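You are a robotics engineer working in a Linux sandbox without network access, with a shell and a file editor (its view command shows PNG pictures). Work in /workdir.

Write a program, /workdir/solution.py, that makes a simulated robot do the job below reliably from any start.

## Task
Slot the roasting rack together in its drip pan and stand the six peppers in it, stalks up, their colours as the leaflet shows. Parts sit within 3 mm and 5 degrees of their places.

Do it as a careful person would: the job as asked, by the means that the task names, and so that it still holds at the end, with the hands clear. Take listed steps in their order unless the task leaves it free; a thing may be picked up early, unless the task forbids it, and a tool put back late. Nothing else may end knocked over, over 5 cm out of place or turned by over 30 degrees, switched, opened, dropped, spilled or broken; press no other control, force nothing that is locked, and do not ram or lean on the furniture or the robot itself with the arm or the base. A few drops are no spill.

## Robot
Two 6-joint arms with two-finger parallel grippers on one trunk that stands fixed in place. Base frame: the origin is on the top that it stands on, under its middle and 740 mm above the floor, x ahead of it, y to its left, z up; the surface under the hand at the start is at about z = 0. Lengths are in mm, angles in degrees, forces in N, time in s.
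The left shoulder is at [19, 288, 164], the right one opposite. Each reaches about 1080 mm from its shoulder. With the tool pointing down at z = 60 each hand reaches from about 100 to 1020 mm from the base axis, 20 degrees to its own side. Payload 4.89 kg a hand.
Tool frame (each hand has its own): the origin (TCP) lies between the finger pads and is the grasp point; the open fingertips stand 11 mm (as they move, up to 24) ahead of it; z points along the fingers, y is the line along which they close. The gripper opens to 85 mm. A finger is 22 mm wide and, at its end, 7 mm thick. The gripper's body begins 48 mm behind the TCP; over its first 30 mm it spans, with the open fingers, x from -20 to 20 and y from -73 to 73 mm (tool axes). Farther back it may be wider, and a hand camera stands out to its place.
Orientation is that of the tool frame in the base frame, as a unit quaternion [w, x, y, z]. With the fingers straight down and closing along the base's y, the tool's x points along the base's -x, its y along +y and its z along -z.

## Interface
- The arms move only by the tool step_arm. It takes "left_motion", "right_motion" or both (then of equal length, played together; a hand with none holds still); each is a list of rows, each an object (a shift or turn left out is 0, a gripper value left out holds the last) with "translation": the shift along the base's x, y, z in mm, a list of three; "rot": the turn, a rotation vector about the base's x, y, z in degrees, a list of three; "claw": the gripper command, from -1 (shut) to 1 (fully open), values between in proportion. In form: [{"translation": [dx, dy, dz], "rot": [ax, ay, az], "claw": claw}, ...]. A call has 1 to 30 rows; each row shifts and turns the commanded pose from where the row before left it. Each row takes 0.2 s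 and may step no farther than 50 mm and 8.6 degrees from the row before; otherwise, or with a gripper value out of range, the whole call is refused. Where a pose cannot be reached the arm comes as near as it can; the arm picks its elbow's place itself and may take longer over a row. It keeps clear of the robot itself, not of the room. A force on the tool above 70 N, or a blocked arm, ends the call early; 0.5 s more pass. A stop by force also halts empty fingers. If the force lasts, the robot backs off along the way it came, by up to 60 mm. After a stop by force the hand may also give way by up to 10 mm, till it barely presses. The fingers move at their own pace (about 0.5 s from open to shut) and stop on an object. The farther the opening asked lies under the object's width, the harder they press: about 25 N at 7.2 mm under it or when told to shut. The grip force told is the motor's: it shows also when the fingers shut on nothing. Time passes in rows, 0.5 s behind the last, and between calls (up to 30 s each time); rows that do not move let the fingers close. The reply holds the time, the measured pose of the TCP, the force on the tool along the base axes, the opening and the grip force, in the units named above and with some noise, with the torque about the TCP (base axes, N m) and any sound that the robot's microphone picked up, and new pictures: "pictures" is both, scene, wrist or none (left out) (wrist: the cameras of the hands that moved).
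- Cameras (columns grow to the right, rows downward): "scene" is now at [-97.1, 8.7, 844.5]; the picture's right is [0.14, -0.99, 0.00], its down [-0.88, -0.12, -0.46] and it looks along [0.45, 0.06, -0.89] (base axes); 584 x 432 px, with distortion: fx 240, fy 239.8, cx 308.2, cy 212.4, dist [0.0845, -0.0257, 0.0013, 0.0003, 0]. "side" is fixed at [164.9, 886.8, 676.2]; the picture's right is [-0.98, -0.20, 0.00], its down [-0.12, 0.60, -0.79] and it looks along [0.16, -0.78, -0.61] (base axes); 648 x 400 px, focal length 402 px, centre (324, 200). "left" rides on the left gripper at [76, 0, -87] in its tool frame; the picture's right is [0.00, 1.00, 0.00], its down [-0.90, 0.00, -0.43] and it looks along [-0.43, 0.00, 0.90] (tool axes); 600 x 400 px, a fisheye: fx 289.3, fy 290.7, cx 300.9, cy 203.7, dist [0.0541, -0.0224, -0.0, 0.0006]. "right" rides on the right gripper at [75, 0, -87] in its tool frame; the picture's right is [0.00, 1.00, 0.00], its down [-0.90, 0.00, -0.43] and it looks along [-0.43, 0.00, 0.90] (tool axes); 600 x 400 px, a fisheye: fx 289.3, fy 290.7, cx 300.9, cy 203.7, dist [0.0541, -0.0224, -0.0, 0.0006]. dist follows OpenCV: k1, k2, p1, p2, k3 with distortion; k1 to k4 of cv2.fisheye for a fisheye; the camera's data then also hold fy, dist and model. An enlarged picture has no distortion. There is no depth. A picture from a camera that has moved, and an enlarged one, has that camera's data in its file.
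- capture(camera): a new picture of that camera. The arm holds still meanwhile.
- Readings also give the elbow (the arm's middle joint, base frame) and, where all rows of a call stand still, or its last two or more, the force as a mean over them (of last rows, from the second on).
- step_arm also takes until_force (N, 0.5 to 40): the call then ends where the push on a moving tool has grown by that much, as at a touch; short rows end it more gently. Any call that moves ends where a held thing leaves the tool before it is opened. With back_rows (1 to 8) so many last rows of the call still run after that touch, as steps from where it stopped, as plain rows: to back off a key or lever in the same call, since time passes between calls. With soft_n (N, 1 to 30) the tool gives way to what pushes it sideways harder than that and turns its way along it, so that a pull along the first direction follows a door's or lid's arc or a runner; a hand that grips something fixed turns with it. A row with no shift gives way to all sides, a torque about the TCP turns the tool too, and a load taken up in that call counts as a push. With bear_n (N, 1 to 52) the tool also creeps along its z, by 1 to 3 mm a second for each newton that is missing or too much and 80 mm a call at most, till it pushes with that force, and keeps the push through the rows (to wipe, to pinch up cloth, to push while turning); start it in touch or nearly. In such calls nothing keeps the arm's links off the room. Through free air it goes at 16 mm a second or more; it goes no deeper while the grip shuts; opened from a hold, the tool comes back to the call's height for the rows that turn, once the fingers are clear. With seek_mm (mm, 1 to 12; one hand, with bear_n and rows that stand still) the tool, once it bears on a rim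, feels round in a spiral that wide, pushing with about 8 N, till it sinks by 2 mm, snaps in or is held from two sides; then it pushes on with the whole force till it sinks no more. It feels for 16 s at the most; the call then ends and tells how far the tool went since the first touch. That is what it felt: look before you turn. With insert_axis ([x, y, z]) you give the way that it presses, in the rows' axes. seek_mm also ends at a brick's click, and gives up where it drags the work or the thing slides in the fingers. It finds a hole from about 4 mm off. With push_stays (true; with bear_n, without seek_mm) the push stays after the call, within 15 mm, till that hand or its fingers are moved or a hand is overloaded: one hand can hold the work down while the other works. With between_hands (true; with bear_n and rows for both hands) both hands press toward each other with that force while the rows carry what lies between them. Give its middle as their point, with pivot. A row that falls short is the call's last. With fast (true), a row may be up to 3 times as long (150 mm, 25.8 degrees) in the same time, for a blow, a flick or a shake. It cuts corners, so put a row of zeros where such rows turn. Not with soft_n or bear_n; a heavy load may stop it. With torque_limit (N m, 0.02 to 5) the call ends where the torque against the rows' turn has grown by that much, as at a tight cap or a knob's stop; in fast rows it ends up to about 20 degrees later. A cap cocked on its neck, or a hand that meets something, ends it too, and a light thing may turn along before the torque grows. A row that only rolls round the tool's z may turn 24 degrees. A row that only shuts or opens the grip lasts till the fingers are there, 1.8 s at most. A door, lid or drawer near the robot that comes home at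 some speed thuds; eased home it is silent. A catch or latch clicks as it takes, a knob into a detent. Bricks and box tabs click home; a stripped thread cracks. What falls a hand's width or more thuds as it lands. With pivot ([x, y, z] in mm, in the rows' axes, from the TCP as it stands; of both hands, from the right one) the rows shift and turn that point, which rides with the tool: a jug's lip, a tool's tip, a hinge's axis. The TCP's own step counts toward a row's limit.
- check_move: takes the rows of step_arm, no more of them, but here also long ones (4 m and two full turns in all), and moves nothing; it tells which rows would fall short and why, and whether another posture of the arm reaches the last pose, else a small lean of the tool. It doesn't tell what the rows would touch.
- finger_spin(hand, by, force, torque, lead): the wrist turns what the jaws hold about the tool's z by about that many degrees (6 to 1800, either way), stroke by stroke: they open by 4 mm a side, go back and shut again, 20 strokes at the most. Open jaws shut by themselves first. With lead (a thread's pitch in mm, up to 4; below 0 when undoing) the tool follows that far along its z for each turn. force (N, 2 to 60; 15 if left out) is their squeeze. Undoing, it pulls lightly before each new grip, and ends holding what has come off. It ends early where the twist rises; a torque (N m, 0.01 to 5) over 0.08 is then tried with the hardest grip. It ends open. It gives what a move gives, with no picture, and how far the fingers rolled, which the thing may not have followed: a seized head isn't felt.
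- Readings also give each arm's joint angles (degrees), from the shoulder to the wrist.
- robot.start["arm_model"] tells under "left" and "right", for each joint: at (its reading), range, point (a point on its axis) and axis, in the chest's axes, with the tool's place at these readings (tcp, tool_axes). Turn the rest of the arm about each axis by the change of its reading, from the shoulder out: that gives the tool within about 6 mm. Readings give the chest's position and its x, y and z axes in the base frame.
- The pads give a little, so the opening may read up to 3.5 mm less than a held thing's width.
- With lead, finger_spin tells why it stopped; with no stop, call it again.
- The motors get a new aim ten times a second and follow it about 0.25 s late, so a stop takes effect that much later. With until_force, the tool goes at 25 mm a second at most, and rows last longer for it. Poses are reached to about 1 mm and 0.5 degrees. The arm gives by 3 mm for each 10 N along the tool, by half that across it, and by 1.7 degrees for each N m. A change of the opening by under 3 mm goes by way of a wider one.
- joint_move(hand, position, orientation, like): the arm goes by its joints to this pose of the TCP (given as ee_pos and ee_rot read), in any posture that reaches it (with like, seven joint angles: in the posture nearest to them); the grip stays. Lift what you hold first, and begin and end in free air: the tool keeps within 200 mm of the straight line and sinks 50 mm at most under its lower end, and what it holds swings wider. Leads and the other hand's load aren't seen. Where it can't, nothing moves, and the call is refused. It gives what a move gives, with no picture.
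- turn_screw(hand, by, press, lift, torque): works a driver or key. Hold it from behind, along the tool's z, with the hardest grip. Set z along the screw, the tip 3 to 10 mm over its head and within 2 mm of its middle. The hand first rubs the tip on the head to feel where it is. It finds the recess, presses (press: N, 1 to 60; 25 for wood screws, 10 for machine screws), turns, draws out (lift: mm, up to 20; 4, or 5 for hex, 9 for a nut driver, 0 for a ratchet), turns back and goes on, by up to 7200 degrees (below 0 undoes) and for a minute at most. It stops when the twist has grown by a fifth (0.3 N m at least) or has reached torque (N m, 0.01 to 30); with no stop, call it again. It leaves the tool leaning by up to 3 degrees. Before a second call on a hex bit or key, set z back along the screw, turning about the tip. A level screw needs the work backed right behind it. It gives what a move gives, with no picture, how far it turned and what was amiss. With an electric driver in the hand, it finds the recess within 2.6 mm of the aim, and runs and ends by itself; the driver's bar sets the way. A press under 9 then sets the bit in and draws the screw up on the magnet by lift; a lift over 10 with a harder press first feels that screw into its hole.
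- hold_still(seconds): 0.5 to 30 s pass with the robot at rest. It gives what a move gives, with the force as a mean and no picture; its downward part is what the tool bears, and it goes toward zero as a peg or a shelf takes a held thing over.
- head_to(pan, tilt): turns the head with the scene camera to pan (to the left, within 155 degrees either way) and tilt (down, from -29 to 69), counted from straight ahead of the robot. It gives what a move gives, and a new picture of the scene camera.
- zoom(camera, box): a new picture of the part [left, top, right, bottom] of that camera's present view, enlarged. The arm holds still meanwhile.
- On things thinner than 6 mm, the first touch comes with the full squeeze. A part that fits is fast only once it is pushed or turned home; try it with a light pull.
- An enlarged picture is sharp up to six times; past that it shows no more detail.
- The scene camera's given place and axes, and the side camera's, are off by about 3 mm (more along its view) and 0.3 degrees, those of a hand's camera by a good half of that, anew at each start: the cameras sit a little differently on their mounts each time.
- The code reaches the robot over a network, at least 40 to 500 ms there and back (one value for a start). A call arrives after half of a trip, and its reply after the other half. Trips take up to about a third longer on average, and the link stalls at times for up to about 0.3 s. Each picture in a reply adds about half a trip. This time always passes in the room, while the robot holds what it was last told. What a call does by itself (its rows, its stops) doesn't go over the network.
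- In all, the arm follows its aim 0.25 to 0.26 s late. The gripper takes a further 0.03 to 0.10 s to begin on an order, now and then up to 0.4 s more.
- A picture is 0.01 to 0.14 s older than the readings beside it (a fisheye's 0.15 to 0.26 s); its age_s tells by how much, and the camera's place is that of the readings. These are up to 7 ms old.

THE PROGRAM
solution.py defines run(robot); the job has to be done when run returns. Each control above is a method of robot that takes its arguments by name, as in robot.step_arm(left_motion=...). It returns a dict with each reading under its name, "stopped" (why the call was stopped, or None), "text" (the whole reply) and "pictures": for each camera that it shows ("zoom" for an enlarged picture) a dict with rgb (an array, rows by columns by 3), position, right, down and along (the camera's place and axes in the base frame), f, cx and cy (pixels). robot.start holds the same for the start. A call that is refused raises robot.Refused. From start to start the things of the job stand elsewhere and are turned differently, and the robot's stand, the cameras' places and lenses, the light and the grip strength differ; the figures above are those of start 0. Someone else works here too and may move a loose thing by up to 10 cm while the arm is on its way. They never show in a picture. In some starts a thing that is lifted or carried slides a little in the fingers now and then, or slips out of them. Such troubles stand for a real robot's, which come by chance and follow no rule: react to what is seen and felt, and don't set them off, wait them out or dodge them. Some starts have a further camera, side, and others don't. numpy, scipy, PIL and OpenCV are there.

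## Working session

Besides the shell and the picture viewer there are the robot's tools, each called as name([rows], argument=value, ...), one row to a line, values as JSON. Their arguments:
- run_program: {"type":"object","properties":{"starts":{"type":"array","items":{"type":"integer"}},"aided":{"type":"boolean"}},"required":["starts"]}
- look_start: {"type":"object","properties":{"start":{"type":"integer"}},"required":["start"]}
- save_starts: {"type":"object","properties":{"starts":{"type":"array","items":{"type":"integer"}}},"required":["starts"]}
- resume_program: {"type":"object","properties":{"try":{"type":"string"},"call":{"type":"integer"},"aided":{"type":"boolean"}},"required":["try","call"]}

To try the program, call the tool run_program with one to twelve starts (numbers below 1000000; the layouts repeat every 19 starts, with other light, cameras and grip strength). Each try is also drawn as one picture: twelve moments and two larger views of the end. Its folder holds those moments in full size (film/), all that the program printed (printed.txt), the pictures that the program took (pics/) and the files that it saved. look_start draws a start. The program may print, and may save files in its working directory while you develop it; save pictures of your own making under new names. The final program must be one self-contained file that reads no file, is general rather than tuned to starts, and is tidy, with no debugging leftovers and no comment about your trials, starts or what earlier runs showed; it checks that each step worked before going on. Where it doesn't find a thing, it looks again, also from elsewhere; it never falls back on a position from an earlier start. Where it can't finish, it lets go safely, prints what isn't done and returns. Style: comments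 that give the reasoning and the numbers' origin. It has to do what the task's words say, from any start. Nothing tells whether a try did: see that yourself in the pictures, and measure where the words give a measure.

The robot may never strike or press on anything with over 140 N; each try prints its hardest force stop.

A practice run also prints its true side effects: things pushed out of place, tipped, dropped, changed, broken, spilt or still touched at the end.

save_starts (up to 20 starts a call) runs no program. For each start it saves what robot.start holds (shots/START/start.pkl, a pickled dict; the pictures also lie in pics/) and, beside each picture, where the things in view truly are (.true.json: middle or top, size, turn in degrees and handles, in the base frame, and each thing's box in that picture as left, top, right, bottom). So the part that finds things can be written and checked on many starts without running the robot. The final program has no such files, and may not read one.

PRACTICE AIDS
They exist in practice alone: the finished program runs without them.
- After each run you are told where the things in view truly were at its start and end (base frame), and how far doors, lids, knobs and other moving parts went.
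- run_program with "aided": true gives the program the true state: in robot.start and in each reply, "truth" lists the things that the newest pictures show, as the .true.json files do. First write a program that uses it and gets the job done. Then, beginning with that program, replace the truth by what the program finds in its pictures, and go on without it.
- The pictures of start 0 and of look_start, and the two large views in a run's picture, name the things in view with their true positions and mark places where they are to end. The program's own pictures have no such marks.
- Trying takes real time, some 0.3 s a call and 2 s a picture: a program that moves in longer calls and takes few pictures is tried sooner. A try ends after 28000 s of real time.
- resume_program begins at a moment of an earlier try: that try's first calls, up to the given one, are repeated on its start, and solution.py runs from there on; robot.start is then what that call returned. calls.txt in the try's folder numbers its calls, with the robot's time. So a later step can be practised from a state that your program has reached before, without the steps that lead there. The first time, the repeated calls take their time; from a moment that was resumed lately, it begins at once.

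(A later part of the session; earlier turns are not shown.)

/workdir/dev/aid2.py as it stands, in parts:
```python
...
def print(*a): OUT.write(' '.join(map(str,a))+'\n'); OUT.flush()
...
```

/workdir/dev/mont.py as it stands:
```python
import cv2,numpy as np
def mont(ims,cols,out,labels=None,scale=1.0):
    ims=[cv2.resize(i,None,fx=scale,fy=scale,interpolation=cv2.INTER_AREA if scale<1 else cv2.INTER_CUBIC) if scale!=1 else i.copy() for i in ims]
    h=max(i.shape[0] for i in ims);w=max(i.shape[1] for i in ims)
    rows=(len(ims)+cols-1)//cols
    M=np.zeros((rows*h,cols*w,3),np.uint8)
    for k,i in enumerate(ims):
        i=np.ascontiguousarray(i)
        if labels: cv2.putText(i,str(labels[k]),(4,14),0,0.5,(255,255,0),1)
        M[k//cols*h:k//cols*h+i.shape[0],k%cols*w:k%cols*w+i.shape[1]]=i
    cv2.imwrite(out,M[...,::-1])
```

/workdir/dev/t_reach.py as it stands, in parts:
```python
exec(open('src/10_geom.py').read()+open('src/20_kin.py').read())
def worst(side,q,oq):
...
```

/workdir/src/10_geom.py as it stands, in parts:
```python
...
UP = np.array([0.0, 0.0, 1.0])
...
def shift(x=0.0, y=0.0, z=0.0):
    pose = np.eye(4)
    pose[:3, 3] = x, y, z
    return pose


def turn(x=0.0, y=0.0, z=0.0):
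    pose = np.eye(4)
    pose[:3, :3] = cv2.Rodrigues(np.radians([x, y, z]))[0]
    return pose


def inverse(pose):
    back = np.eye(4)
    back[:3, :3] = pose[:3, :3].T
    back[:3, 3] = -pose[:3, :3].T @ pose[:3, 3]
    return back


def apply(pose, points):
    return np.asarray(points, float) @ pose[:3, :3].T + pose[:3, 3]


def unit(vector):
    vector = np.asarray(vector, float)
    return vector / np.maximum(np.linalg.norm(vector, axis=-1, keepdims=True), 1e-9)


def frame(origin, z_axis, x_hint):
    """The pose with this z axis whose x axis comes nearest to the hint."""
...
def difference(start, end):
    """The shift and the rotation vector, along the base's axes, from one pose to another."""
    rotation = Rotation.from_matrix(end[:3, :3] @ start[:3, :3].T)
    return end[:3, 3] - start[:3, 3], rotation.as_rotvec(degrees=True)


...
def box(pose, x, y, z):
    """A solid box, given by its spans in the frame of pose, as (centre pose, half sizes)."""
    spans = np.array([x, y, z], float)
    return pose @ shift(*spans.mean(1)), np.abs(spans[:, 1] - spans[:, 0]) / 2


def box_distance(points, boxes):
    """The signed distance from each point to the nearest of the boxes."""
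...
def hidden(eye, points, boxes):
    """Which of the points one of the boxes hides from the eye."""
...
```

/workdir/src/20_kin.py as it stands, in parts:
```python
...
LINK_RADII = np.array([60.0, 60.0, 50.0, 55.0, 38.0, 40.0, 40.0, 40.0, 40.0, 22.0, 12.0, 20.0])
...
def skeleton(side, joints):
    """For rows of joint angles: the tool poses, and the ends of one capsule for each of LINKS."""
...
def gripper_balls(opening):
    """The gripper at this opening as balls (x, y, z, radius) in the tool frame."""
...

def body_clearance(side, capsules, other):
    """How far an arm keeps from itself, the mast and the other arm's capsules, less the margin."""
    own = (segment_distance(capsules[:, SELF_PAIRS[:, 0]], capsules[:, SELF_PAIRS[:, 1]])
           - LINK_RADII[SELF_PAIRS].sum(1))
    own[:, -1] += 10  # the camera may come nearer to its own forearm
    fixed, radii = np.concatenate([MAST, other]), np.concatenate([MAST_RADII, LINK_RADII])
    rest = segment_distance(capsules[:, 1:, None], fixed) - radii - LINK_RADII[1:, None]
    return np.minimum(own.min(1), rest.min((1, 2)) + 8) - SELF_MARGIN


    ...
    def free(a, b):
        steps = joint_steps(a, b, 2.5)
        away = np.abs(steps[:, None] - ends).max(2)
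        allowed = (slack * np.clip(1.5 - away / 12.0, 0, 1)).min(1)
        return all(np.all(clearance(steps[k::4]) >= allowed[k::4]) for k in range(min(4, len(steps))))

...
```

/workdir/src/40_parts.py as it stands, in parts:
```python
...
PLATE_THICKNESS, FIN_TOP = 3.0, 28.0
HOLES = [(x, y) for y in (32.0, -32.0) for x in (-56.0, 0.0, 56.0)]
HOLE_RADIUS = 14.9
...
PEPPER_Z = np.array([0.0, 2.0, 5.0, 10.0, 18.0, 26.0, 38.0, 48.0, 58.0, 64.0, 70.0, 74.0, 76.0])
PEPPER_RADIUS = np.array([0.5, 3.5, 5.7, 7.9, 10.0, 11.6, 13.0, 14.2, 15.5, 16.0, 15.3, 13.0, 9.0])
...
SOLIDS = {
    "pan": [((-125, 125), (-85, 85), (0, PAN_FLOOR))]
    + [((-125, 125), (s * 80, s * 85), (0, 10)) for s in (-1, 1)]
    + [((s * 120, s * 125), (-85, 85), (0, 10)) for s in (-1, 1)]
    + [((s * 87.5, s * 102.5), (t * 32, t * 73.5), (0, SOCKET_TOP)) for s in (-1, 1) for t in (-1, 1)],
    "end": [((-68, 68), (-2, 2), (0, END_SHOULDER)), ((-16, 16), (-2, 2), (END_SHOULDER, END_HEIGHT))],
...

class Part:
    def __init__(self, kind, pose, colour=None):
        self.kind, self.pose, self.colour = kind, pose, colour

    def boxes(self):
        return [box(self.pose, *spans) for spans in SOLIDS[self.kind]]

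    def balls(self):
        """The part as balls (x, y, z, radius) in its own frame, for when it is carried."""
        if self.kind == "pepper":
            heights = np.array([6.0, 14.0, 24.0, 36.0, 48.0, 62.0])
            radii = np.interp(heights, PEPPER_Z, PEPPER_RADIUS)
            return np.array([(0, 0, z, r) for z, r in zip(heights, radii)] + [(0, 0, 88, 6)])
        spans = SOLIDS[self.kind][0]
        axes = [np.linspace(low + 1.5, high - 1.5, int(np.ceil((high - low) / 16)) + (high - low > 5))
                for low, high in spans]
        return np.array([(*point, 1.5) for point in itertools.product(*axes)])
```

```bash
cd /workdir; python3 - <<'EOF'
import pickle,glob
L=pickle.load(open('runs/014_start36/log.pkl','rb'))
for i in (3,5,19,20):
    print({k:v for k,v in L[i]['pic'].items() if k!='rgb'},L[i]['pic']['rgb'].shape)
EOF
python3 - <<'EOF'
import pickle,sys,numpy as np
sys.path.insert(0,'/workdir/dev')
from rect import *; from mont import mont
exec(open('/workdir/src/10_geom.py').read())
L=pickle.load(open('/workdir/runs/014_start26/log.pkl','rb'))
ims=[]
for i,l in enumerate(L):
    if l['tag']=='end observer':
        im=l['pic']['rgb']; ims.append(np.clip(255*(im/255.)**0.55,0,255).astype(np.uint8))
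mont(ims,2,'/tmp/m.png',None,1.3)
EOF
```

```text
{'position': array([-98.4,  14.9, 844.5]), 'right': array([ 0.2359, -0.9718,  0.    ]), 'down': array([-0.8638, -0.2097, -0.4581]), 'along': array([ 0.4452,  0.1081, -0.8889]), 'f': 904.9, 'cx': 219.9, 'cy': 478.5, 'age_s': 0.016} (436, 584, 3)
{'position': array([313.3, 449.1, 409.3]), 'right': array([-0.6423,  0.7665, -0.0016]), 'down': array([0.755 , 0.633 , 0.1711]), 'along': array([ 0.1322,  0.1087, -0.9852]), 'f': 289.3, 'cx': 300.9, 'cy': 203.7, 'fy': 290.7, 'dist': array([ 0.0541, -0.0224, -0.    ,  0.0006]), 'model': 'fisheye', 'age_s': 0.237} (400, 600, 3)
{'position': array([221.5,  20.2, 275.8]), 'right': array([-0.6407,  0.7678,  0.0037]), 'down': array([0.3624, 0.2981, 0.8831]), 'along': array([ 0.6769,  0.5671, -0.4692]), 'f': 487.3, 'cx': 304.6, 'cy': 439.1, 'age_s': 0.185} (600, 600, 3)
{'position': array([221.5,  20.2, 275.8]), 'right': array([-0.6407,  0.7678,  0.0037]), 'down': array([0.3624, 0.2981, 0.8831]), 'along': array([ 0.6769,  0.5671, -0.4691]), 'f': 289.3, 'cx': 300.9, 'cy': 203.7, 'fy': 290.7, 'dist': array([ 0.0541, -0.0224, -0.    ,  0.0006]), 'model': 'fisheye', 'age_s': 0.192} (400, 600, 3)
```

View /tmp/m.png

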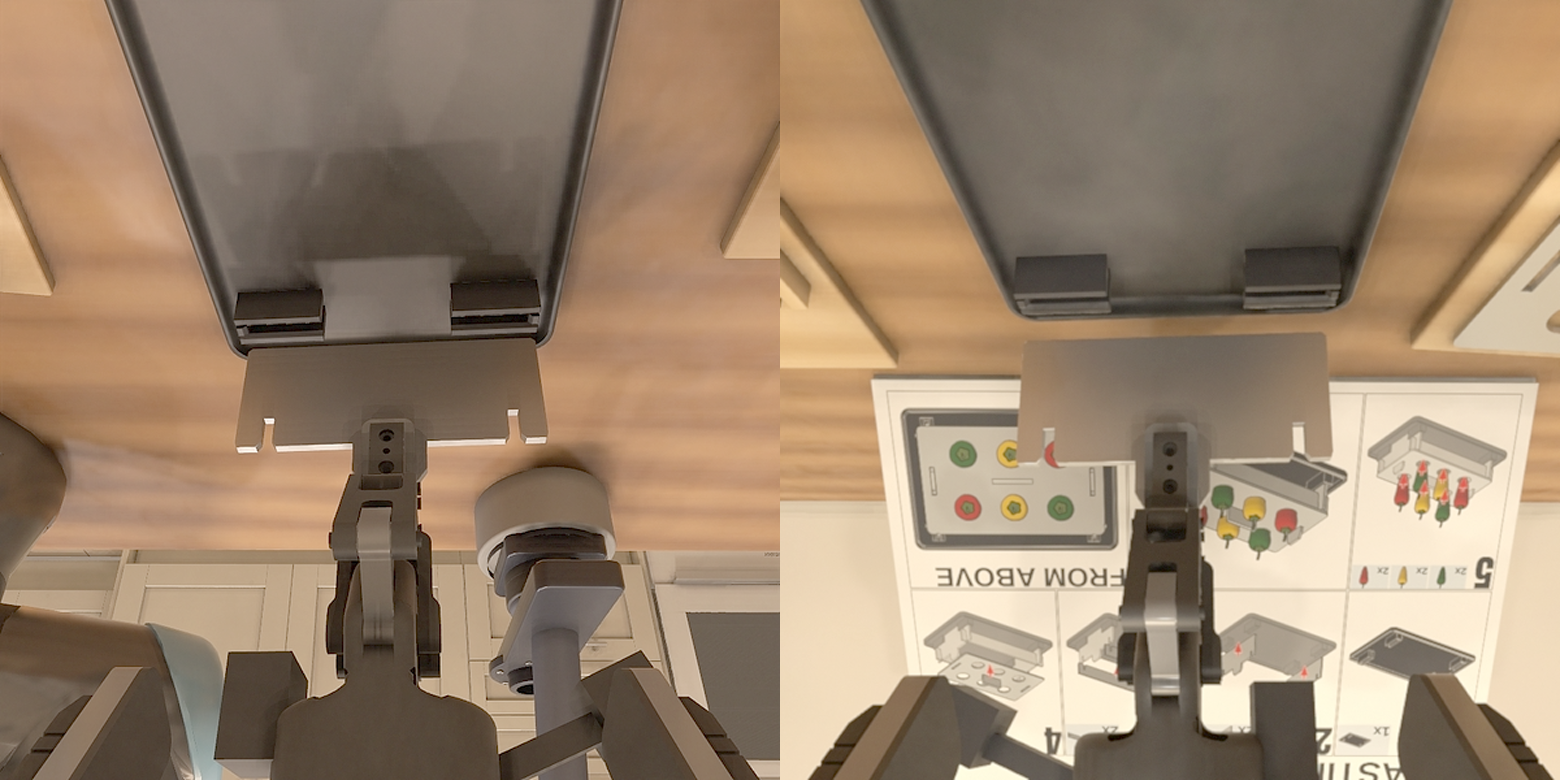

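```bash
cd /workdir; cat > src/45_shapes.py <<'EOF'


def mirrored(half):
    """An outline from its right half, which runs upward; the whole runs anticlockwise."""
    return half + [(-x, y) for x, y in half[::-1]]


def rounded(half_x, half_y, radius, steps=3):
    """The outline of a rectangle with round corners, anticlockwise."""
    return [(sx * (half_x - radius) + radius * np.cos(a), sy * (half_y - radius) + radius * np.sin(a))
            for k, (sx, sy) in enumerate([(1, 1), (-1, 1), (-1, -1), (1, -1)])
            for a in np.linspace(k, k + 1, steps + 1) * np.pi / 2]


def along_outline(outline, spacing):
    """Points along an outline with their directions. Short sides count for more, being rare."""
    corners = np.array([(x, y, 0.0) for x, y in outline])
    for a, b in zip(corners, np.roll(corners, -1, 0)):
        length = np.linalg.norm(b - a)
        count = int(round(length / (spacing if length > 40 else spacing / 2)))
        for share in (np.arange(count) + 0.5) / max(count, 1):
            yield a + share * (b - a), (b - a) / length


def prism(outline, low, high, pose=np.eye(4)):
    """Samples of the edges of an extruded outline: point, direction and the two faces' normals."""
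    rows = []
    for point, direction in along_outline(outline, 6.0):
        out = np.cross(direction, UP)
        rows += [(point + high * UP, direction, out, UP), (point + low * UP, direction, out, -UP)]
    corners = np.array([(x, y, 0.0) for x, y in outline])
    sides = unit(np.roll(corners, -1, 0) - corners)
    for corner, before, after in zip(corners, np.roll(sides, 1, 0), sides):
        if np.cross(before, after)[2] > 0.55:
            for z in np.linspace(low, high, max(2, int((high - low) / 4)) + 2)[1:-1]:
                rows.append((corner + z * UP, UP, np.cross(before, UP), np.cross(after, UP)))
    rows = np.array(rows) @ pose[:3, :3].T
    rows[:, 0] += pose[:3, 3]
    return rows


def plate_edges():
    circle = [(np.cos(a), -np.sin(a)) for a in np.radians(np.arange(0, 360, 22.5))]
    outlines = [rounded(108, 64, 4.0, 1)]
    outlines += [np.array(circle) * HOLE_RADIUS / 0.981 + hole for hole in HOLES]
    outlines += [[(x - 3, -16.75), (x - 3, 16.75), (x + 3, 16.75), (x + 3, -16.75)] for x in (-95, 95)]
    fin = prism([(24, -3), (24, 3), (-24, 3), (-24, -3)], PLATE_THICKNESS, FIN_TOP)
    return np.concatenate([prism(outline, 0, PLATE_THICKNESS) for outline in outlines]
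                          + [fin[fin[:, 0, 2] > PLATE_THICKNESS + 1]])


def pepper_skin():
    """Samples of a pepper's surface: point and normal."""
    heights = np.concatenate([np.arange(0.7, 6, 1.0), np.arange(7, 66, 2.5), np.arange(66, 74, 1.5)])
    radius, above, below = (np.interp(heights + dz, PEPPER_Z, PEPPER_RADIUS) for dz in (0, 0.7, -0.7))
    return np.array([((r * c, r * s, z), unit([c, s, -slope]))
                     for z, r, slope in zip(heights, radius, (above - below) / 1.4)
                     for c, s in zip(np.cos(RING), np.sin(RING))])


def rim_skin():
    """Samples of the outer half of the pan's rolled rim: point and normal."""
    rows = []
    for point, direction in along_outline(rounded(RIM[0], RIM[1], RIM[2]), 6.0):
        for angle in RING[np.cos(RING) > -0.5]:
            normal = np.cross(direction, UP) * np.cos(angle) + UP * np.sin(angle)
            rows.append((point + RIM[3] * UP + RIM[4] * normal, normal))
    return np.array(rows)


RIM = [121.0, 81.0, 8.0, 6.0, 4.0]
RING = np.radians(np.arange(0, 360, 5))
STANDING = turn(x=90)
EDGES = {
    "end": prism(mirrored([(67, 0), (68, 3), (68, 60), (58.5, 60), (56.5, 58), (56.5, 44), (51.5, 44),
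                           (51.5, 58), (49.5, 60), (16, 60), (16, 74), (11, 82)]), -2, 2, STANDING),
    "rail": prism(mirrored([(90.6, 0), (92.6, 3), (92.6, 16), (97.4, 16), (97.4, 3), (99.4, 0),
                            (110, 0), (110, 32)]), -2, 2, STANDING),
    "plate": plate_edges(),
}
SKINS = {"pepper": pepper_skin(), "pan": rim_skin()}
# Mixes of red, green and blue in which each thing is brighter than the wood and all else round it.
# Steel mirrors the wood in its upright faces, so its mix holds only for faces that look up.
TINTS = {"steel": (-0.4, 0.0, 1.0), "pan": (-1.0, 0.0, 0.3), "red": (0.45, -0.9, 0.0),
         "green": (-0.7, 0.85, -0.2), "yellow": (0.0, 0.45, -0.9)}


def contour(kind, pose, eye):
    """The places where a thing shows an edge to the eye, in the base frame.

    Returns the points, the edge's direction, the way out of the thing, and whether the thing's
    tint is to be seen on the inside."""
    local_eye, up = apply(inverse(pose), eye), pose[2, :3]
    if kind in SKINS:
        points, out = SKINS[kind].transpose(1, 0, 2)
        sight = unit(local_eye - points)
        keep = np.abs((out * sight).sum(1)) < np.sin(RING[1] / 2)
        points, out = points[keep], out[keep]
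        direction, tinted = unit(np.cross(out, sight[keep])), np.ones(len(points), bool)
    else:
        points, direction = EDGES[kind][:, 0], EDGES[kind][:, 1]
        normals = EDGES[kind][:, 2:]
        facing = (normals * unit(local_eye - points)[:, None]).sum(2) > 0.06
        # Of the faces in view the more upward one counts as the inside.
        rank = np.where(facing, normals @ up, -2.0)
        inner = rank.argmax(1)
        inside, other = normals[np.arange(len(points)), inner], normals[np.arange(len(points)), 1 - inner]
        out = unit(other - inside * (other * inside).sum(1, keepdims=True))
        tinted = (rank.max(1) > 0.6) & (rank.min(1) < 0.6)
        keep = facing.any(1)
        points, direction, out, tinted = points[keep], direction[keep], out[keep], tinted[keep]
    return apply(pose, points), direction @ pose[:3, :3].T, out @ pose[:3, :3].T, tinted
EOF
cat > src/50_vision.py <<'EOF'


# --------------------------------------------------------------------------------------------
# Seeing: a thing's pose is found by laying the edges of its shape on the edges in pictures.
# --------------------------------------------------------------------------------------------

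def sample(image, places):
    """The image's values between its pixels; the places may have any leading shape."""
    flat = places.reshape(-1, 2).astype(np.float32)
    padded = np.pad(flat, ((0, -len(flat) % 512), (0, 0))).reshape(-1, 512, 2)
    values = cv2.remap(image, padded, None, cv2.INTER_LINEAR, borderMode=cv2.BORDER_REPLICATE)
    return values.reshape(-1, image.shape[2])[:len(flat)].reshape(*places.shape[:-1], -1)


class Picture:
    def __init__(self, data, robot_balls, mount=np.eye(4)):
        """robot_balls: the robot as it then stood; mount: the correction of the camera's pose."""
        self.rgb = cv2.GaussianBlur(data["rgb"].astype(np.float32), (0, 0), 0.6)
        self.stated = frame(data["position"], data["along"], data["right"])
        self.pose = self.stated @ mount
        self.focal = np.array([data["f"], data.get("fy", data["f"])])
        self.centre = np.array([data["cx"], data["cy"]]) - 0.5
        # The lens, as a table from a ray's angle off the axis to its distance from the centre.
        self.angles = np.radians(np.arange(0, 72, 0.25))
        if data.get("model") == "fisheye":
            ideal, terms = self.angles, data["dist"]
        else:
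            ideal, terms = np.tan(self.angles), data.get("dist", [0, 0])[:2]
        self.radii = ideal * (1 + sum(k * ideal ** (2 * n + 2) for n, k in enumerate(terms)))
        last = self.radii.argmax() + 1
        self.angles, self.radii = self.angles[:last], self.radii[:last]
        # The ball that stands for the camera itself hides nothing.
        apart_from_eye = np.linalg.norm(robot_balls[:, :3] - self.eye, axis=1) > robot_balls[:, 3] + 3
        self.robot_balls = robot_balls[apart_from_eye]

    @property
    def eye(self):
        return self.pose[:3, 3]

    def project(self, points):
        local = (points - self.eye) @ self.pose[:3, :3]
        off_axis = np.hypot(local[..., 0], local[..., 1]) + 1e-9
        radius = np.interp(np.arctan2(off_axis, local[..., 2]), self.angles, self.radii, right=9.0)
        return self.centre + local[..., :2] * (radius / off_axis)[..., None] * self.focal

    def on_plane(self, pixels, height):
        """Where the rays through the pixels meet a level plane."""
        flat = (pixels - self.centre) / self.focal
        angle = np.interp(np.linalg.norm(flat, axis=-1), self.radii, self.angles)[..., None]
        rays = np.concatenate([unit(flat) * np.sin(angle), np.cos(angle)], -1) @ self.pose[:3, :3].T
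        return self.eye + rays * ((height - self.eye[2]) / np.minimum(rays[..., 2], -1e-3))[..., None]

    def shows(self, points, boxes):
        """Which points lie in the picture, hidden neither by the robot nor by the boxes."""
        pixels = self.project(points)
        size = np.array(self.rgb.shape[1::-1])
        seen = np.all((pixels > 4) & (pixels < size - 5), 1)
        seen &= unit(points - self.eye) @ self.pose[:3, 2] > np.cos(np.radians(56))
        seen[seen] = ~behind_balls(self.eye, points[seen], self.robot_balls)
        seen[seen] = ~hidden(self.eye, points[seen], [(pose, half - 0.5) for pose, half in boxes])
        return seen


def behind_balls(eye, points, balls):
    centres, reach = balls[:, :3] - eye, np.linalg.norm(points - eye, axis=1)[:, None]
    along = unit(points - eye) @ centres.T
    nearest = np.clip(along, 0, reach)
    return ((centres ** 2).sum(1) - 2 * nearest * along + nearest ** 2 < (balls[:, 3] + 0.5) ** 2).any(1)


def visible_contour(picture, part, pose, boxes):
    points, direction, out, tinted = contour(part.kind, pose, picture.eye)
    seen = picture.shows(points, boxes)
    for own in part.boxes(pose):  # a thing's own boxes hide only what does not lie on them
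        seen &= ~hidden(picture.eye, points, [own]) | (box_distance(points, [own]) < 2.5)
    seen &= np.linalg.norm(np.cross(unit(points - picture.eye), direction), axis=1) > 0.3
    return points[seen], direction[seen], out[seen], tinted[seen]


def find_edges(picture, part, pose, boxes, reach):
    """Looks for edges across the thing's contour, up to reach mm to either side.

    For each contour point: how far a small motion of the thing (a shift and a turn about its
    middle, along the base's axes) takes it across its edge, the distances to the six best edges
    there, and how well each of them fits (0 to 1). Distances are in mm at the point."""
    points, direction, out, tinted = visible_contour(picture, part, pose, boxes)
    if not len(points):
        return np.zeros((0, 6)), np.zeros((0, 6)), np.zeros((0, 6)), np.zeros(0), tinted
    across = unit(np.cross(points - picture.eye, direction))
    across *= np.where((across * out).sum(1) < 0, -1, 1)[:, None]
    pixels = picture.project(points)
    tangent = picture.project(points + direction) - pixels
    normal = unit(tangent) @ [[0, 1], [-1, 0]]
    scale = ((picture.project(points + across) - pixels) * normal).sum(1)  # pixels for 1 mm
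    normal, scale = normal * np.sign(scale)[:, None], np.abs(scale)
    steps = np.arange(-int(reach * np.median(scale)) - 5, int(reach * np.median(scale)) + 6)
    places = (pixels[:, None, None] + steps[:, None, None] * normal[:, None, None]
              + np.array([-1.2, 0.0, 1.2])[:, None] * tangent[:, None, None])
    slope = np.gradient(sample(picture.rgb, places).mean(2), axis=1)
    strength = np.linalg.norm(slope, axis=2)
    fall = np.maximum(-slope @ TINTS[part.tint], 0.0)
    strength = np.where(tinted[:, None], 0.3 * strength + fall, strength)
    low, middle, high = strength[:, :-2], strength[:, 1:-1], strength[:, 2:]
    # Grain and shading change by up to some 4 levels a pixel; an edge also stands out from them.
    sharp = np.maximum(middle - ndimage.uniform_filter1d(ndimage.minimum_filter1d(middle, 7), 3), 0)
    weight = sharp ** 2 / (sharp ** 2 + 4.0 ** 2) * (middle >= low) * (middle > high)
    weight *= np.where(tinted[:, None], 0.35 + 0.65 * fall[:, 1:-1] / (fall[:, 1:-1] + 2.0), 0.7)
    place = steps[1:-1] + 0.5 * (high - low) / np.maximum(2 * middle - low - high, 1e-3)
    best = np.argsort(-weight, 1)[:, :6]
    lever = np.radians(np.cross(points - part.middle(pose), across))
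    return (np.hstack([across, lever]), np.take_along_axis(place, best, 1) / scale[:, None],
            np.take_along_axis(weight, best, 1), 1 / scale, tinted)


def nudged(part, pose, motion):
    """The pose after a shift and a turn about the thing's middle."""
    middle = part.middle(pose)
    return shift(*(middle + motion[:3])) @ turn(*motion[3:]) @ shift(*-middle) @ pose


def freedom(axes, shifts, turns):
    """Columns of motions that a thing may have made: one spread along or about each of the axes."""
    columns = np.kron(np.eye(2), axes[:3, :3]) * np.concatenate([shifts, turns])
    return columns[:, np.abs(columns).sum(0) > 0]


def best_match(levers, places, weights, width, random):
    """The motion, in spreads, that lays most contour points on edges: a search that narrows."""
    cell = width / 2
    grid = np.arange(-np.abs(places[weights > 0]).max(initial=1) - 4 * width, 0, cell)
    grid = np.arange(-len(grid), len(grid) + 1) * cell
    stiffness = levers.T @ levers / len(levers)
    size, rows = levers.shape[1], np.arange(len(levers)) * len(grid)
    crowd = random.normal(size=(2000, size)) * random.uniform(0, 1, (2000, 1)) ** 0.5
    for blur in width * np.array([2.5, 1.8, 1.3, 1.0, 1.0]):
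        table = (weights[..., None] * np.exp(-0.5 * ((grid - places[..., None]) / blur) ** 2)).max(1)
        # Where edges lie thick, meeting one says little.
        table -= ndimage.uniform_filter1d(table, 2 * int(5 * blur / cell) + 1)
        cells = np.clip((crowd @ levers.T - grid[0]) / cell + 0.5, 0, len(grid) - 1).astype(int)
        score = table.ravel()[cells + rows].sum(1) - 0.5 * (crowd ** 2).sum(1)
        elite = crowd[np.argsort(-score)[:60]]
        spread = np.linalg.cholesky(np.linalg.inv(stiffness / blur ** 2 + 4 * np.eye(size)))
        steps = random.normal(size=(900, size)) * random.uniform(0.1, 1, (900, 1)) @ spread.T
        crowd = np.vstack([elite, np.repeat(elite, 15, 0) + steps])
    return elite[0]


class Fit:
    """A thing's pose as it fits the pictures best, starting from a guess.

    support: the share of its contour that lies on edges; count: how many points that is;
    information: what these points tell about each way of moving."""

    def __init__(self, part, guess, free, pictures, boxes):
        random = np.random.default_rng(0)
        self.pose, self.support, self.count = guess, 0.0, 0.0
        self.information = np.zeros((6, 6))
        radius = max(np.linalg.norm(half) for _, half in part.boxes(guess))
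        reach = min(2.5 * (np.abs(free[:3]).max() + np.radians(np.abs(free[3:]).max()) * radius / 2), 35)
        total = np.zeros(free.shape[1])
        for stage in range(4):
            found = [find_edges(p, part, self.pose, boxes, reach if stage < 2 else 2.0) for p in pictures]
            levers, places, weights, pixel, tinted = map(np.concatenate, zip(*found))
            if len(levers) < 12:
                self.support = self.count = 0.0
                return
            width = np.hypot(0.35, 0.6 * pixel)  # the shapes are good to about a third of a mm
            moves = levers @ free
            if stage < 2:
                pick = slice(None, None, 1 + len(levers) // 400)
                motion = best_match(moves[pick], (places + (moves @ total)[:, None])[pick], weights[pick],
                                    max(np.median(width), reach / 30), random) - total
            else:
                motion = np.zeros_like(total)
            for widen in (2.0, 1.5, 1.0, 1.0, 1.0):
                gaps = places - (moves @ motion)[:, None]
                match = weights * np.exp(-0.5 * (gaps / (widen * width[:, None])) ** 2)
                gap, match = gaps[np.arange(len(gaps)), match.argmax(1)], match.max(1)
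                # Neighbours share their errors, so each counts as a quarter of a measurement.
                trust = match / width ** 2 / 4
                motion += np.linalg.solve(moves.T * trust @ moves + np.eye(len(total)),
                                          moves.T @ (trust * gap) - total - motion)
            total += motion
            self.pose = nudged(part, self.pose, free @ motion)
        self.count = match.sum()
        self.support = self.count / np.where(tinted, 1.0, 0.7).sum()
        self.information = levers.T * trust @ levers
        self.free = free

    def doubt(self):
        """The spread that is left in the pose: the largest shift and the largest turn."""
        left = np.linalg.inv(self.free.T @ self.information @ self.free + np.eye(self.free.shape[1]))
        spread = self.free @ left @ self.free.T
        return np.sqrt([np.linalg.eigvalsh(spread[k:k + 3, k:k + 3])[-1] + 1e-9 for k in (0, 3)])
EOF
python3 - <<'EOF'
s=open('src/40_parts.py').read()
s=s.replace('''        self.kind, self.pose, self.colour = kind, pose, colour

    def boxes(self):
        return [box(self.pose, *spans) for spans in SOLIDS[self.kind]]
''','''        self.kind, self.pose, self.colour = kind, pose, colour
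        self.tint = colour or ("pan" if kind == "pan" else "steel")

    def boxes(self, pose=None):
        return [box(self.pose if pose is None else pose, *spans) for spans in SOLIDS[self.kind]]

    def middle(self, pose=None):
        return apply(self.pose if pose is None else pose, [0, 0, MIDDLES[self.kind]])
''').replace("class Part:",'MIDDLES = {"pan": 5.0, "end": 41.0, "rail": 16.0, "plate": 3.0, "pepper": 47.5}\n\n\nclass Part:')
open('src/40_parts.py','w').write(s)
s=open('src/20_kin.py').read()
s=s.replace('''def body_clearance(''','''def arm_balls(side, joints, pose, opening):
    """A whole arm as balls in the base frame, for what it hides from the cameras."""
    capsules = skeleton(side, joints)[1][0]
    balls = [(*point, radius) for (a, b), radius in zip(capsules[:8], LINK_RADII + 5)
             for point in np.linspace(a, b, 2 + int(np.linalg.norm(b - a) / 35))]
    gripper = gripper_balls(opening)
    gripper[:, :3] = apply(pose, gripper[:, :3])
    return np.vstack([balls, gripper])


def body_clearance(''')
open('src/20_kin.py','w').write(s)
EOF
cat > dev/vis.py <<'EOF'
import pickle,glob,time,sys,json
sys.path.insert(0,'/workdir/dev')
from mont import mont
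for f in ('10_geom','20_kin','30_hand','40_parts','45_shapes','50_vision'): exec(open(f'/workdir/src/{f}.py').read())
np.set_printoptions(precision=2,suppress=True,linewidth=200)
KINDS={'drip pan':'pan','rack end':'end','rack rail':'rail','holed plate':'plate','pepper board':'pepper board','rack board':'rack board'}
def true_part(t):
    n=t['name']; c=np.array(t['centre'],float)
    if n.endswith('pepper'): return Part('pepper',shift(*c)@turn(z=t['yaw'])@turn(y=t['tilt'])@shift(z=-47.5),n.split()[0])
    if n not in KINDS: return None
    k=KINDS[n]; z=c[2]-dict(end=41,rail=16,plate=14)[k] if k in('end','rail','plate') else 0
    return Part(k,shift(c[0],c[1],z)@turn(z=t['yaw']))
def true_parts(l): return [p for p in map(true_part,l['truth']) if p]
def load(r): return pickle.load(open(glob.glob(f'/workdir/runs/{r}*/log.pkl')[0],'rb'))
def picture(l,mount=None):
    B=[np.zeros((0,4))]
    if l['hand']!='scene':
        g=gripper_balls(l['opening']); g[:,:3]=apply(l['pose'],g[:,:3]); B.append(g)
    for k,q in l.get('joints',{}).items(): B.append(arm_balls(k,q,skeleton(k,q)[0][0],85))
    if 'holder' in l: B.append(arm_balls(*l['holder']))
    return Picture(l['pic'],np.vstack(B),np.eye(4) if mount is None else mount)
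def draw(pic,items,boxes=(),scale=1.0,gamma=0.8,crop=False):
    im=np.clip(255*(pic.rgb/255)**gamma,0,255).astype(np.uint8); im=cv2.resize(im,None,fx=scale,fy=scale,interpolation=cv2.INTER_CUBIC); A=[]
    for part,pose,col in items:
        p,d,o,t=visible_contour(pic,part,pose,boxes); uv=(pic.project(p)+.5)*scale-.5; A.append(uv)
        for (u,v),tt in zip(uv,t): cv2.circle(im,(int(u*16),int(v*16)),14,col if tt else (255,0,255),-1,cv2.LINE_AA,4)
    if crop and sum(map(len,A)):
        A=np.vstack(A); a=np.maximum(A.min(0)-25,0).astype(int); b=(A.max(0)+25).astype(int); im=im[a[1]:b[1],a[0]:b[0]]
    return im
RUNS=['013_start21','013_start41','014_start26','014_start28','014_start31','014_start36','014_start43']
EOF
cat > dev/t1.py <<'EOF'
exec(open('/workdir/dev/vis.py').read())
ims=[];lab=[]
for r in RUNS[2:6]:
    L=load(r)
    for i,l in enumerate(L):
        if l['tag']=='calibrate':
            pic=picture(l); P=true_parts(l); pan=[p for p in P if p.kind=='pan'][0]; B=[b for p in P if p is not pan for b in p.boxes()]
            t=time.time(); f=Fit(pan,pan.pose,freedom(np.eye(4),[4,4,3],[.5,.5,1.5]),[pic],B)
            print(r,i,l['hand'],*difference(pan.pose,f.pose),'%.2f %.0f'%(f.support,f.count),f.doubt(),'%.2fs'%(time.time()-t))
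            if i in(7,12): ims.append(draw(pic,[(pan,f.pose,(0,255,0))],B,1.6,0.6,True)); lab.append(r+str(i))
mont(ims[:6],3,'/tmp/m.png',lab)
EOF
python3 dev/t1.py
```

```text
014_start26 7 left [-3.33  0.83  0.69] [-0.03 -0.17  0.09] 0.83 118 [0.38 0.36] 0.14s
014_start26 8 left [-1.03  0.42  3.94] [ 0.17 -0.16  0.05] 0.82 125 [0.47 0.32] 0.17s
014_start26 9 left [-0.97  0.54  4.46] [-0.15 -0.2  -0.09] 0.81 115 [0.47 0.31] 0.13s
014_start26 12 right [-0.61 -1.01  6.54] [ 0.13 -0.37  0.24] 0.80 92 [0.78 0.35] 0.10s
014_start26 13 right [ 0.08 -0.41  6.23] [-0.07  0.1   0.13] 0.76 105 [0.48 0.33] 0.13s
014_start26 14 right [-0.62  0.01  5.99] [-0.13 -0.18  0.15] 0.81 120 [0.48 0.31] 0.14s
014_start28 7 left [-4.38 -1.67 -0.48] [ 0.03 -0.2  -0.61] 0.75 99 [0.43 0.35] 0.17s
014_start28 8 left [ 0.11 -1.05  3.56] [-0.09 -0.07 -0.4 ] 0.72 86 [0.64 0.39] 0.11s
014_start28 9 left [-0.47 -1.53  3.38] [-0.07 -0.1  -0.45] 0.80 101 [0.45 0.33] 0.12s
014_start28 12 right [-2.55 -0.9   2.08] [ 0.12 -0.27 -0.7 ] 0.73 94 [0.44 0.36] 0.12s
014_start28 13 right [-1.22 -0.24  5.46] [-0.06 -0.02 -0.48] 0.75 88 [0.51 0.34] 0.12s
014_start28 14 right [ 0.21 -3.08  5.51] [-0.21 -0.13 -0.49] 0.79 102 [0.46 0.33] 0.13s
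014_start31 7 left [-1.22 -2.05 -1.24] [ 0.02  0.36 -0.56] 0.68 91 [0.48 0.35] 0.14s
014_start31 8 left [-0.53 -1.7  -0.35] [ 0.13  0.01 -0.23] 0.67 91 [0.44 0.34] 0.11s
014_start31 9 left [3.07 1.35 0.02] [-0.18  0.2  -0.13] 0.73 99 [0.61 0.37] 0.13s
014_start31 12 right [-2.09 -0.65  3.26] [-0.15  0.31 -0.61] 0.76 101 [0.46 0.36] 0.12s
014_start31 13 right [-2.34 -1.8   6.14] [-0.02 -0.36 -0.49] 0.59 82 [0.58 0.49] 0.12s
014_start31 14 right [-1.57 -2.42  7.43] [ 0.04  0.03 -0.55] 0.88 113 [0.5  0.34] 0.12s
014_start36 7 left [-1.79  0.03  0.59] [-0.39  0.32 -0.06] 0.81 139 [0.45 0.35] 0.15s
014_start36 8 left [-1.73  0.94  6.9 ] [-0.05 -0.05 -0.14] 0.82 128 [0.44 0.33] 0.16s
014_start36 9 left [-1.99 -1.3   6.82] [-0.03  0.03  0.02] 0.76 119 [0.47 0.31] 0.14s
014_start36 12 right [ 1.52 -0.31  2.02] [-0.42  0.39 -0.25] 0.77 127 [0.45 0.34] 0.12s
014_start36 13 right [ 1.75 -0.43  2.69] [-0.08  0.   -0.23] 0.82 143 [0.41 0.33] 0.14s
014_start36 14 right [0.57 0.75 2.6 ] [-0.04 -0.02 -0.05] 0.68 96 [0.51 0.34] 0.12s
```

View /tmp/m.png

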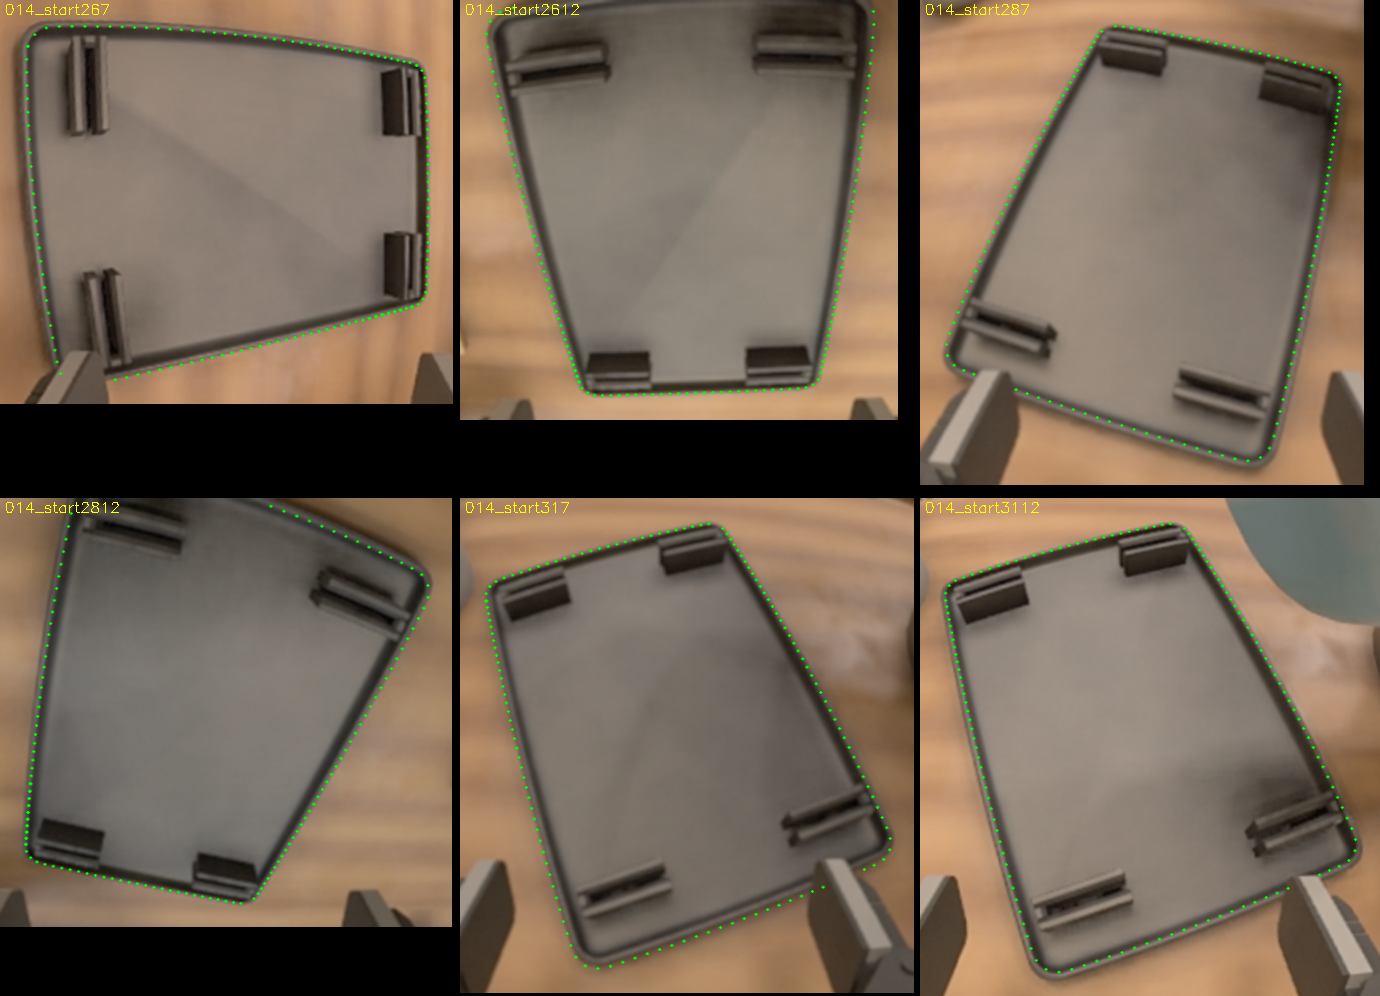

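```bash
cd /workdir; sed -i 's/"pan": (-1.0, 0.0, 0.3)/"pan": (-0.8, 0.0, 0.9)/' src/50_vision.py src/45_shapes.py
cat > dev/t2.py <<'EOF'
exec(open('/workdir/dev/vis.py').read())
import matplotlib
EOF
python3 -c "import matplotlib" 2>&1; cat > dev/t2.py <<'EOF'
exec(open('/workdir/dev/vis.py').read())
# joint fit: per run pan pose (3), per camera mount (6), rim support function, zoom pixel offset
rows=[];R=RUNS+['014_start19','014_start20','014_start25']
TH=np.arange(-60,91,15.)
n=len(R)*15+len(TH)+1
for ri,r in enumerate(RUNS):
    L=load(r); pan=[p for p in true_parts(L[0]) if p.kind=='pan'][0]
    for i,l in enumerate(L[:21]):
        if l['hand']=='scene' or l['tag']=='parked': continue
        pic=picture(l); P=true_parts(l); B=[b for p in P if p.kind!='pan' for b in p.boxes()]
        p,d,o,t=visible_contour(pic,pan,pan.pose,B)
        if len(p)<30: continue
        A,pl,w,px,_=find_edges(pic,pan,pan.pose,B,7)
        w=w*(np.abs(pl)<7); k=w.argmax(1); g=pl[np.arange(len(k)),k]; ok=(w.max(1)>.75)&(np.sort(w,1)[:,-2]<.6)&(px<1.3)
        loc=apply(inverse(pan.pose),p); straight=(np.abs(loc[:,0])<105)|(np.abs(loc[:,1])<65); ok&=straight
        C=pic.stated; M=np.hstack([A[:,:3]@C[:3,:3],np.radians(np.cross(p-pic.eye,A[:,:3]))@C[:3,:3]])
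        J=np.zeros((len(p),n)); J[:,ri*15:ri*15+3]=A[:,[0,1,5]]; c=ri*15+3+6*(l['hand']=='right'); J[:,c:c+6]=-M
        th=np.degrees(np.arcsin(o[:,2])); 
        for j in range(len(TH)): J[:,len(R)*15+j]=np.interp(th,TH,np.eye(len(TH))[j])
        J[:,-1]=np.where(np.abs(loc[:,0])>115,1,0)
        rows.append((J[ok],g[ok],np.hypot(.2,.4*px[ok]),th[ok],np.full(ok.sum(),ri*100+i)))
J,g,s,th,ids=map(np.concatenate,zip(*rows))
prior=np.array([.3,.3,.3,1.7,1.7,1.7,.17,.17,.17,1.7,1.7,1.7,.17,.17,.17]*len(R)+[5]*(len(TH)+1))
w=np.ones(len(g))
for it in range(30):
    W=w/s**2/8; H=J.T*W@J+np.diag(prior**-2.); x=np.linalg.solve(H,J.T@(W*g)); res=g-J@x; w=1/(1+(res/s/max(1,4-it/4))**2)**2
sd=np.sqrt(np.diag(np.linalg.inv(H)))
print('rms',np.median(np.abs(res))*1.48,len(g))
for ri,r in enumerate(RUNS): print(r,x[ri*15:ri*15+15])
print(sd[:15])
h=x[len(R)*15:-1]
for t,v,e in zip(TH,h,sd[len(R)*15:]): print(t,'%.2f +-%.2f'%(v,e),(np.abs(th-t)<7.5).sum(),'support rel. to (125,0): %.2f'%(v+4+(121-125)*np.cos(np.radians(t))+6*np.sin(np.radians(t))))
print('extra on short sides',x[-1])
EOF
python3 dev/t2.py
```

```text
Traceback (most recent call last):
  File "<string>", line 1, in <module>
    import matplotlib
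ModuleNotFoundError: No module named 'matplotlib'
rms 0.2271473718359269 5217
013_start21 [ 0.3   0.25  0.04  0.29  0.76 -0.24  0.05  0.05  0.11  2.15 -1.05  1.77 -0.   -0.05 -0.11]
013_start41 [ 0.28 -0.12  0.3   1.28 -0.78 -0.54  0.    0.    0.02 -0.56 -0.63 -0.23  0.04 -0.13 -0.02]
014_start26 [-0.09 -0.13  0.06  0.62  0.32  0.44 -0.04  0.   -0.02 -0.84 -1.79  0.98  0.02  0.03  0.17]
014_start28 [ 0.06 -0.5  -0.36 -0.03 -0.3  -0.87  0.03  0.02 -0.03  1.47 -0.77  1.41 -0.02 -0.09 -0.07]
014_start31 [ 0.14  0.28 -0.29  1.57  0.91 -4.94  0.02  0.04  0.04  0.69 -0.46  4.13  0.02  0.13 -0.  ]
014_start36 [ 0.41 -0.2  -0.09  1.39 -0.51  3.12 -0.   -0.03  0.08 -0.74  0.05 -2.28 -0.04  0.02 -0.02]
014_start43 [ 0.59  0.02  0.2   1.23 -1.34  3.51 -0.05 -0.13 -0.16  1.2  -0.56 -1.13 -0.01  0.11  0.02]
[0.11 0.13 0.08 0.6  0.57 0.38 0.1  0.11 0.09 0.41 0.5  0.31 0.1  0.07 0.04]
-60.0 0.00 +-5.00 0 support rel. to (125,0): -3.20
-45.0 -0.84 +-0.84 20 support rel. to (125,0): -3.91
-30.0 5.05 +-0.59 41 support rel. to (125,0): 2.59
-15.0 4.94 +-0.45 51 support rel. to (125,0): 3.53
0.0 0.30 +-0.13 663 support rel. to (125,0): 0.30
15.0 1.22 +-0.13 874 support rel. to (125,0): 2.91
30.0 2.39 +-0.10 1708 support rel. to (125,0): 5.93
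45.0 2.85 +-0.11 1774 support rel. to (125,0): 8.27
60.0 3.47 +-0.30 86 support rel. to (125,0): 10.66
75.0 0.00 +-5.00 0 support rel. to (125,0): 8.76
90.0 0.00 +-5.00 0 support rel. to (125,0): 10.00
extra on short sides -0.00273932624077399
```

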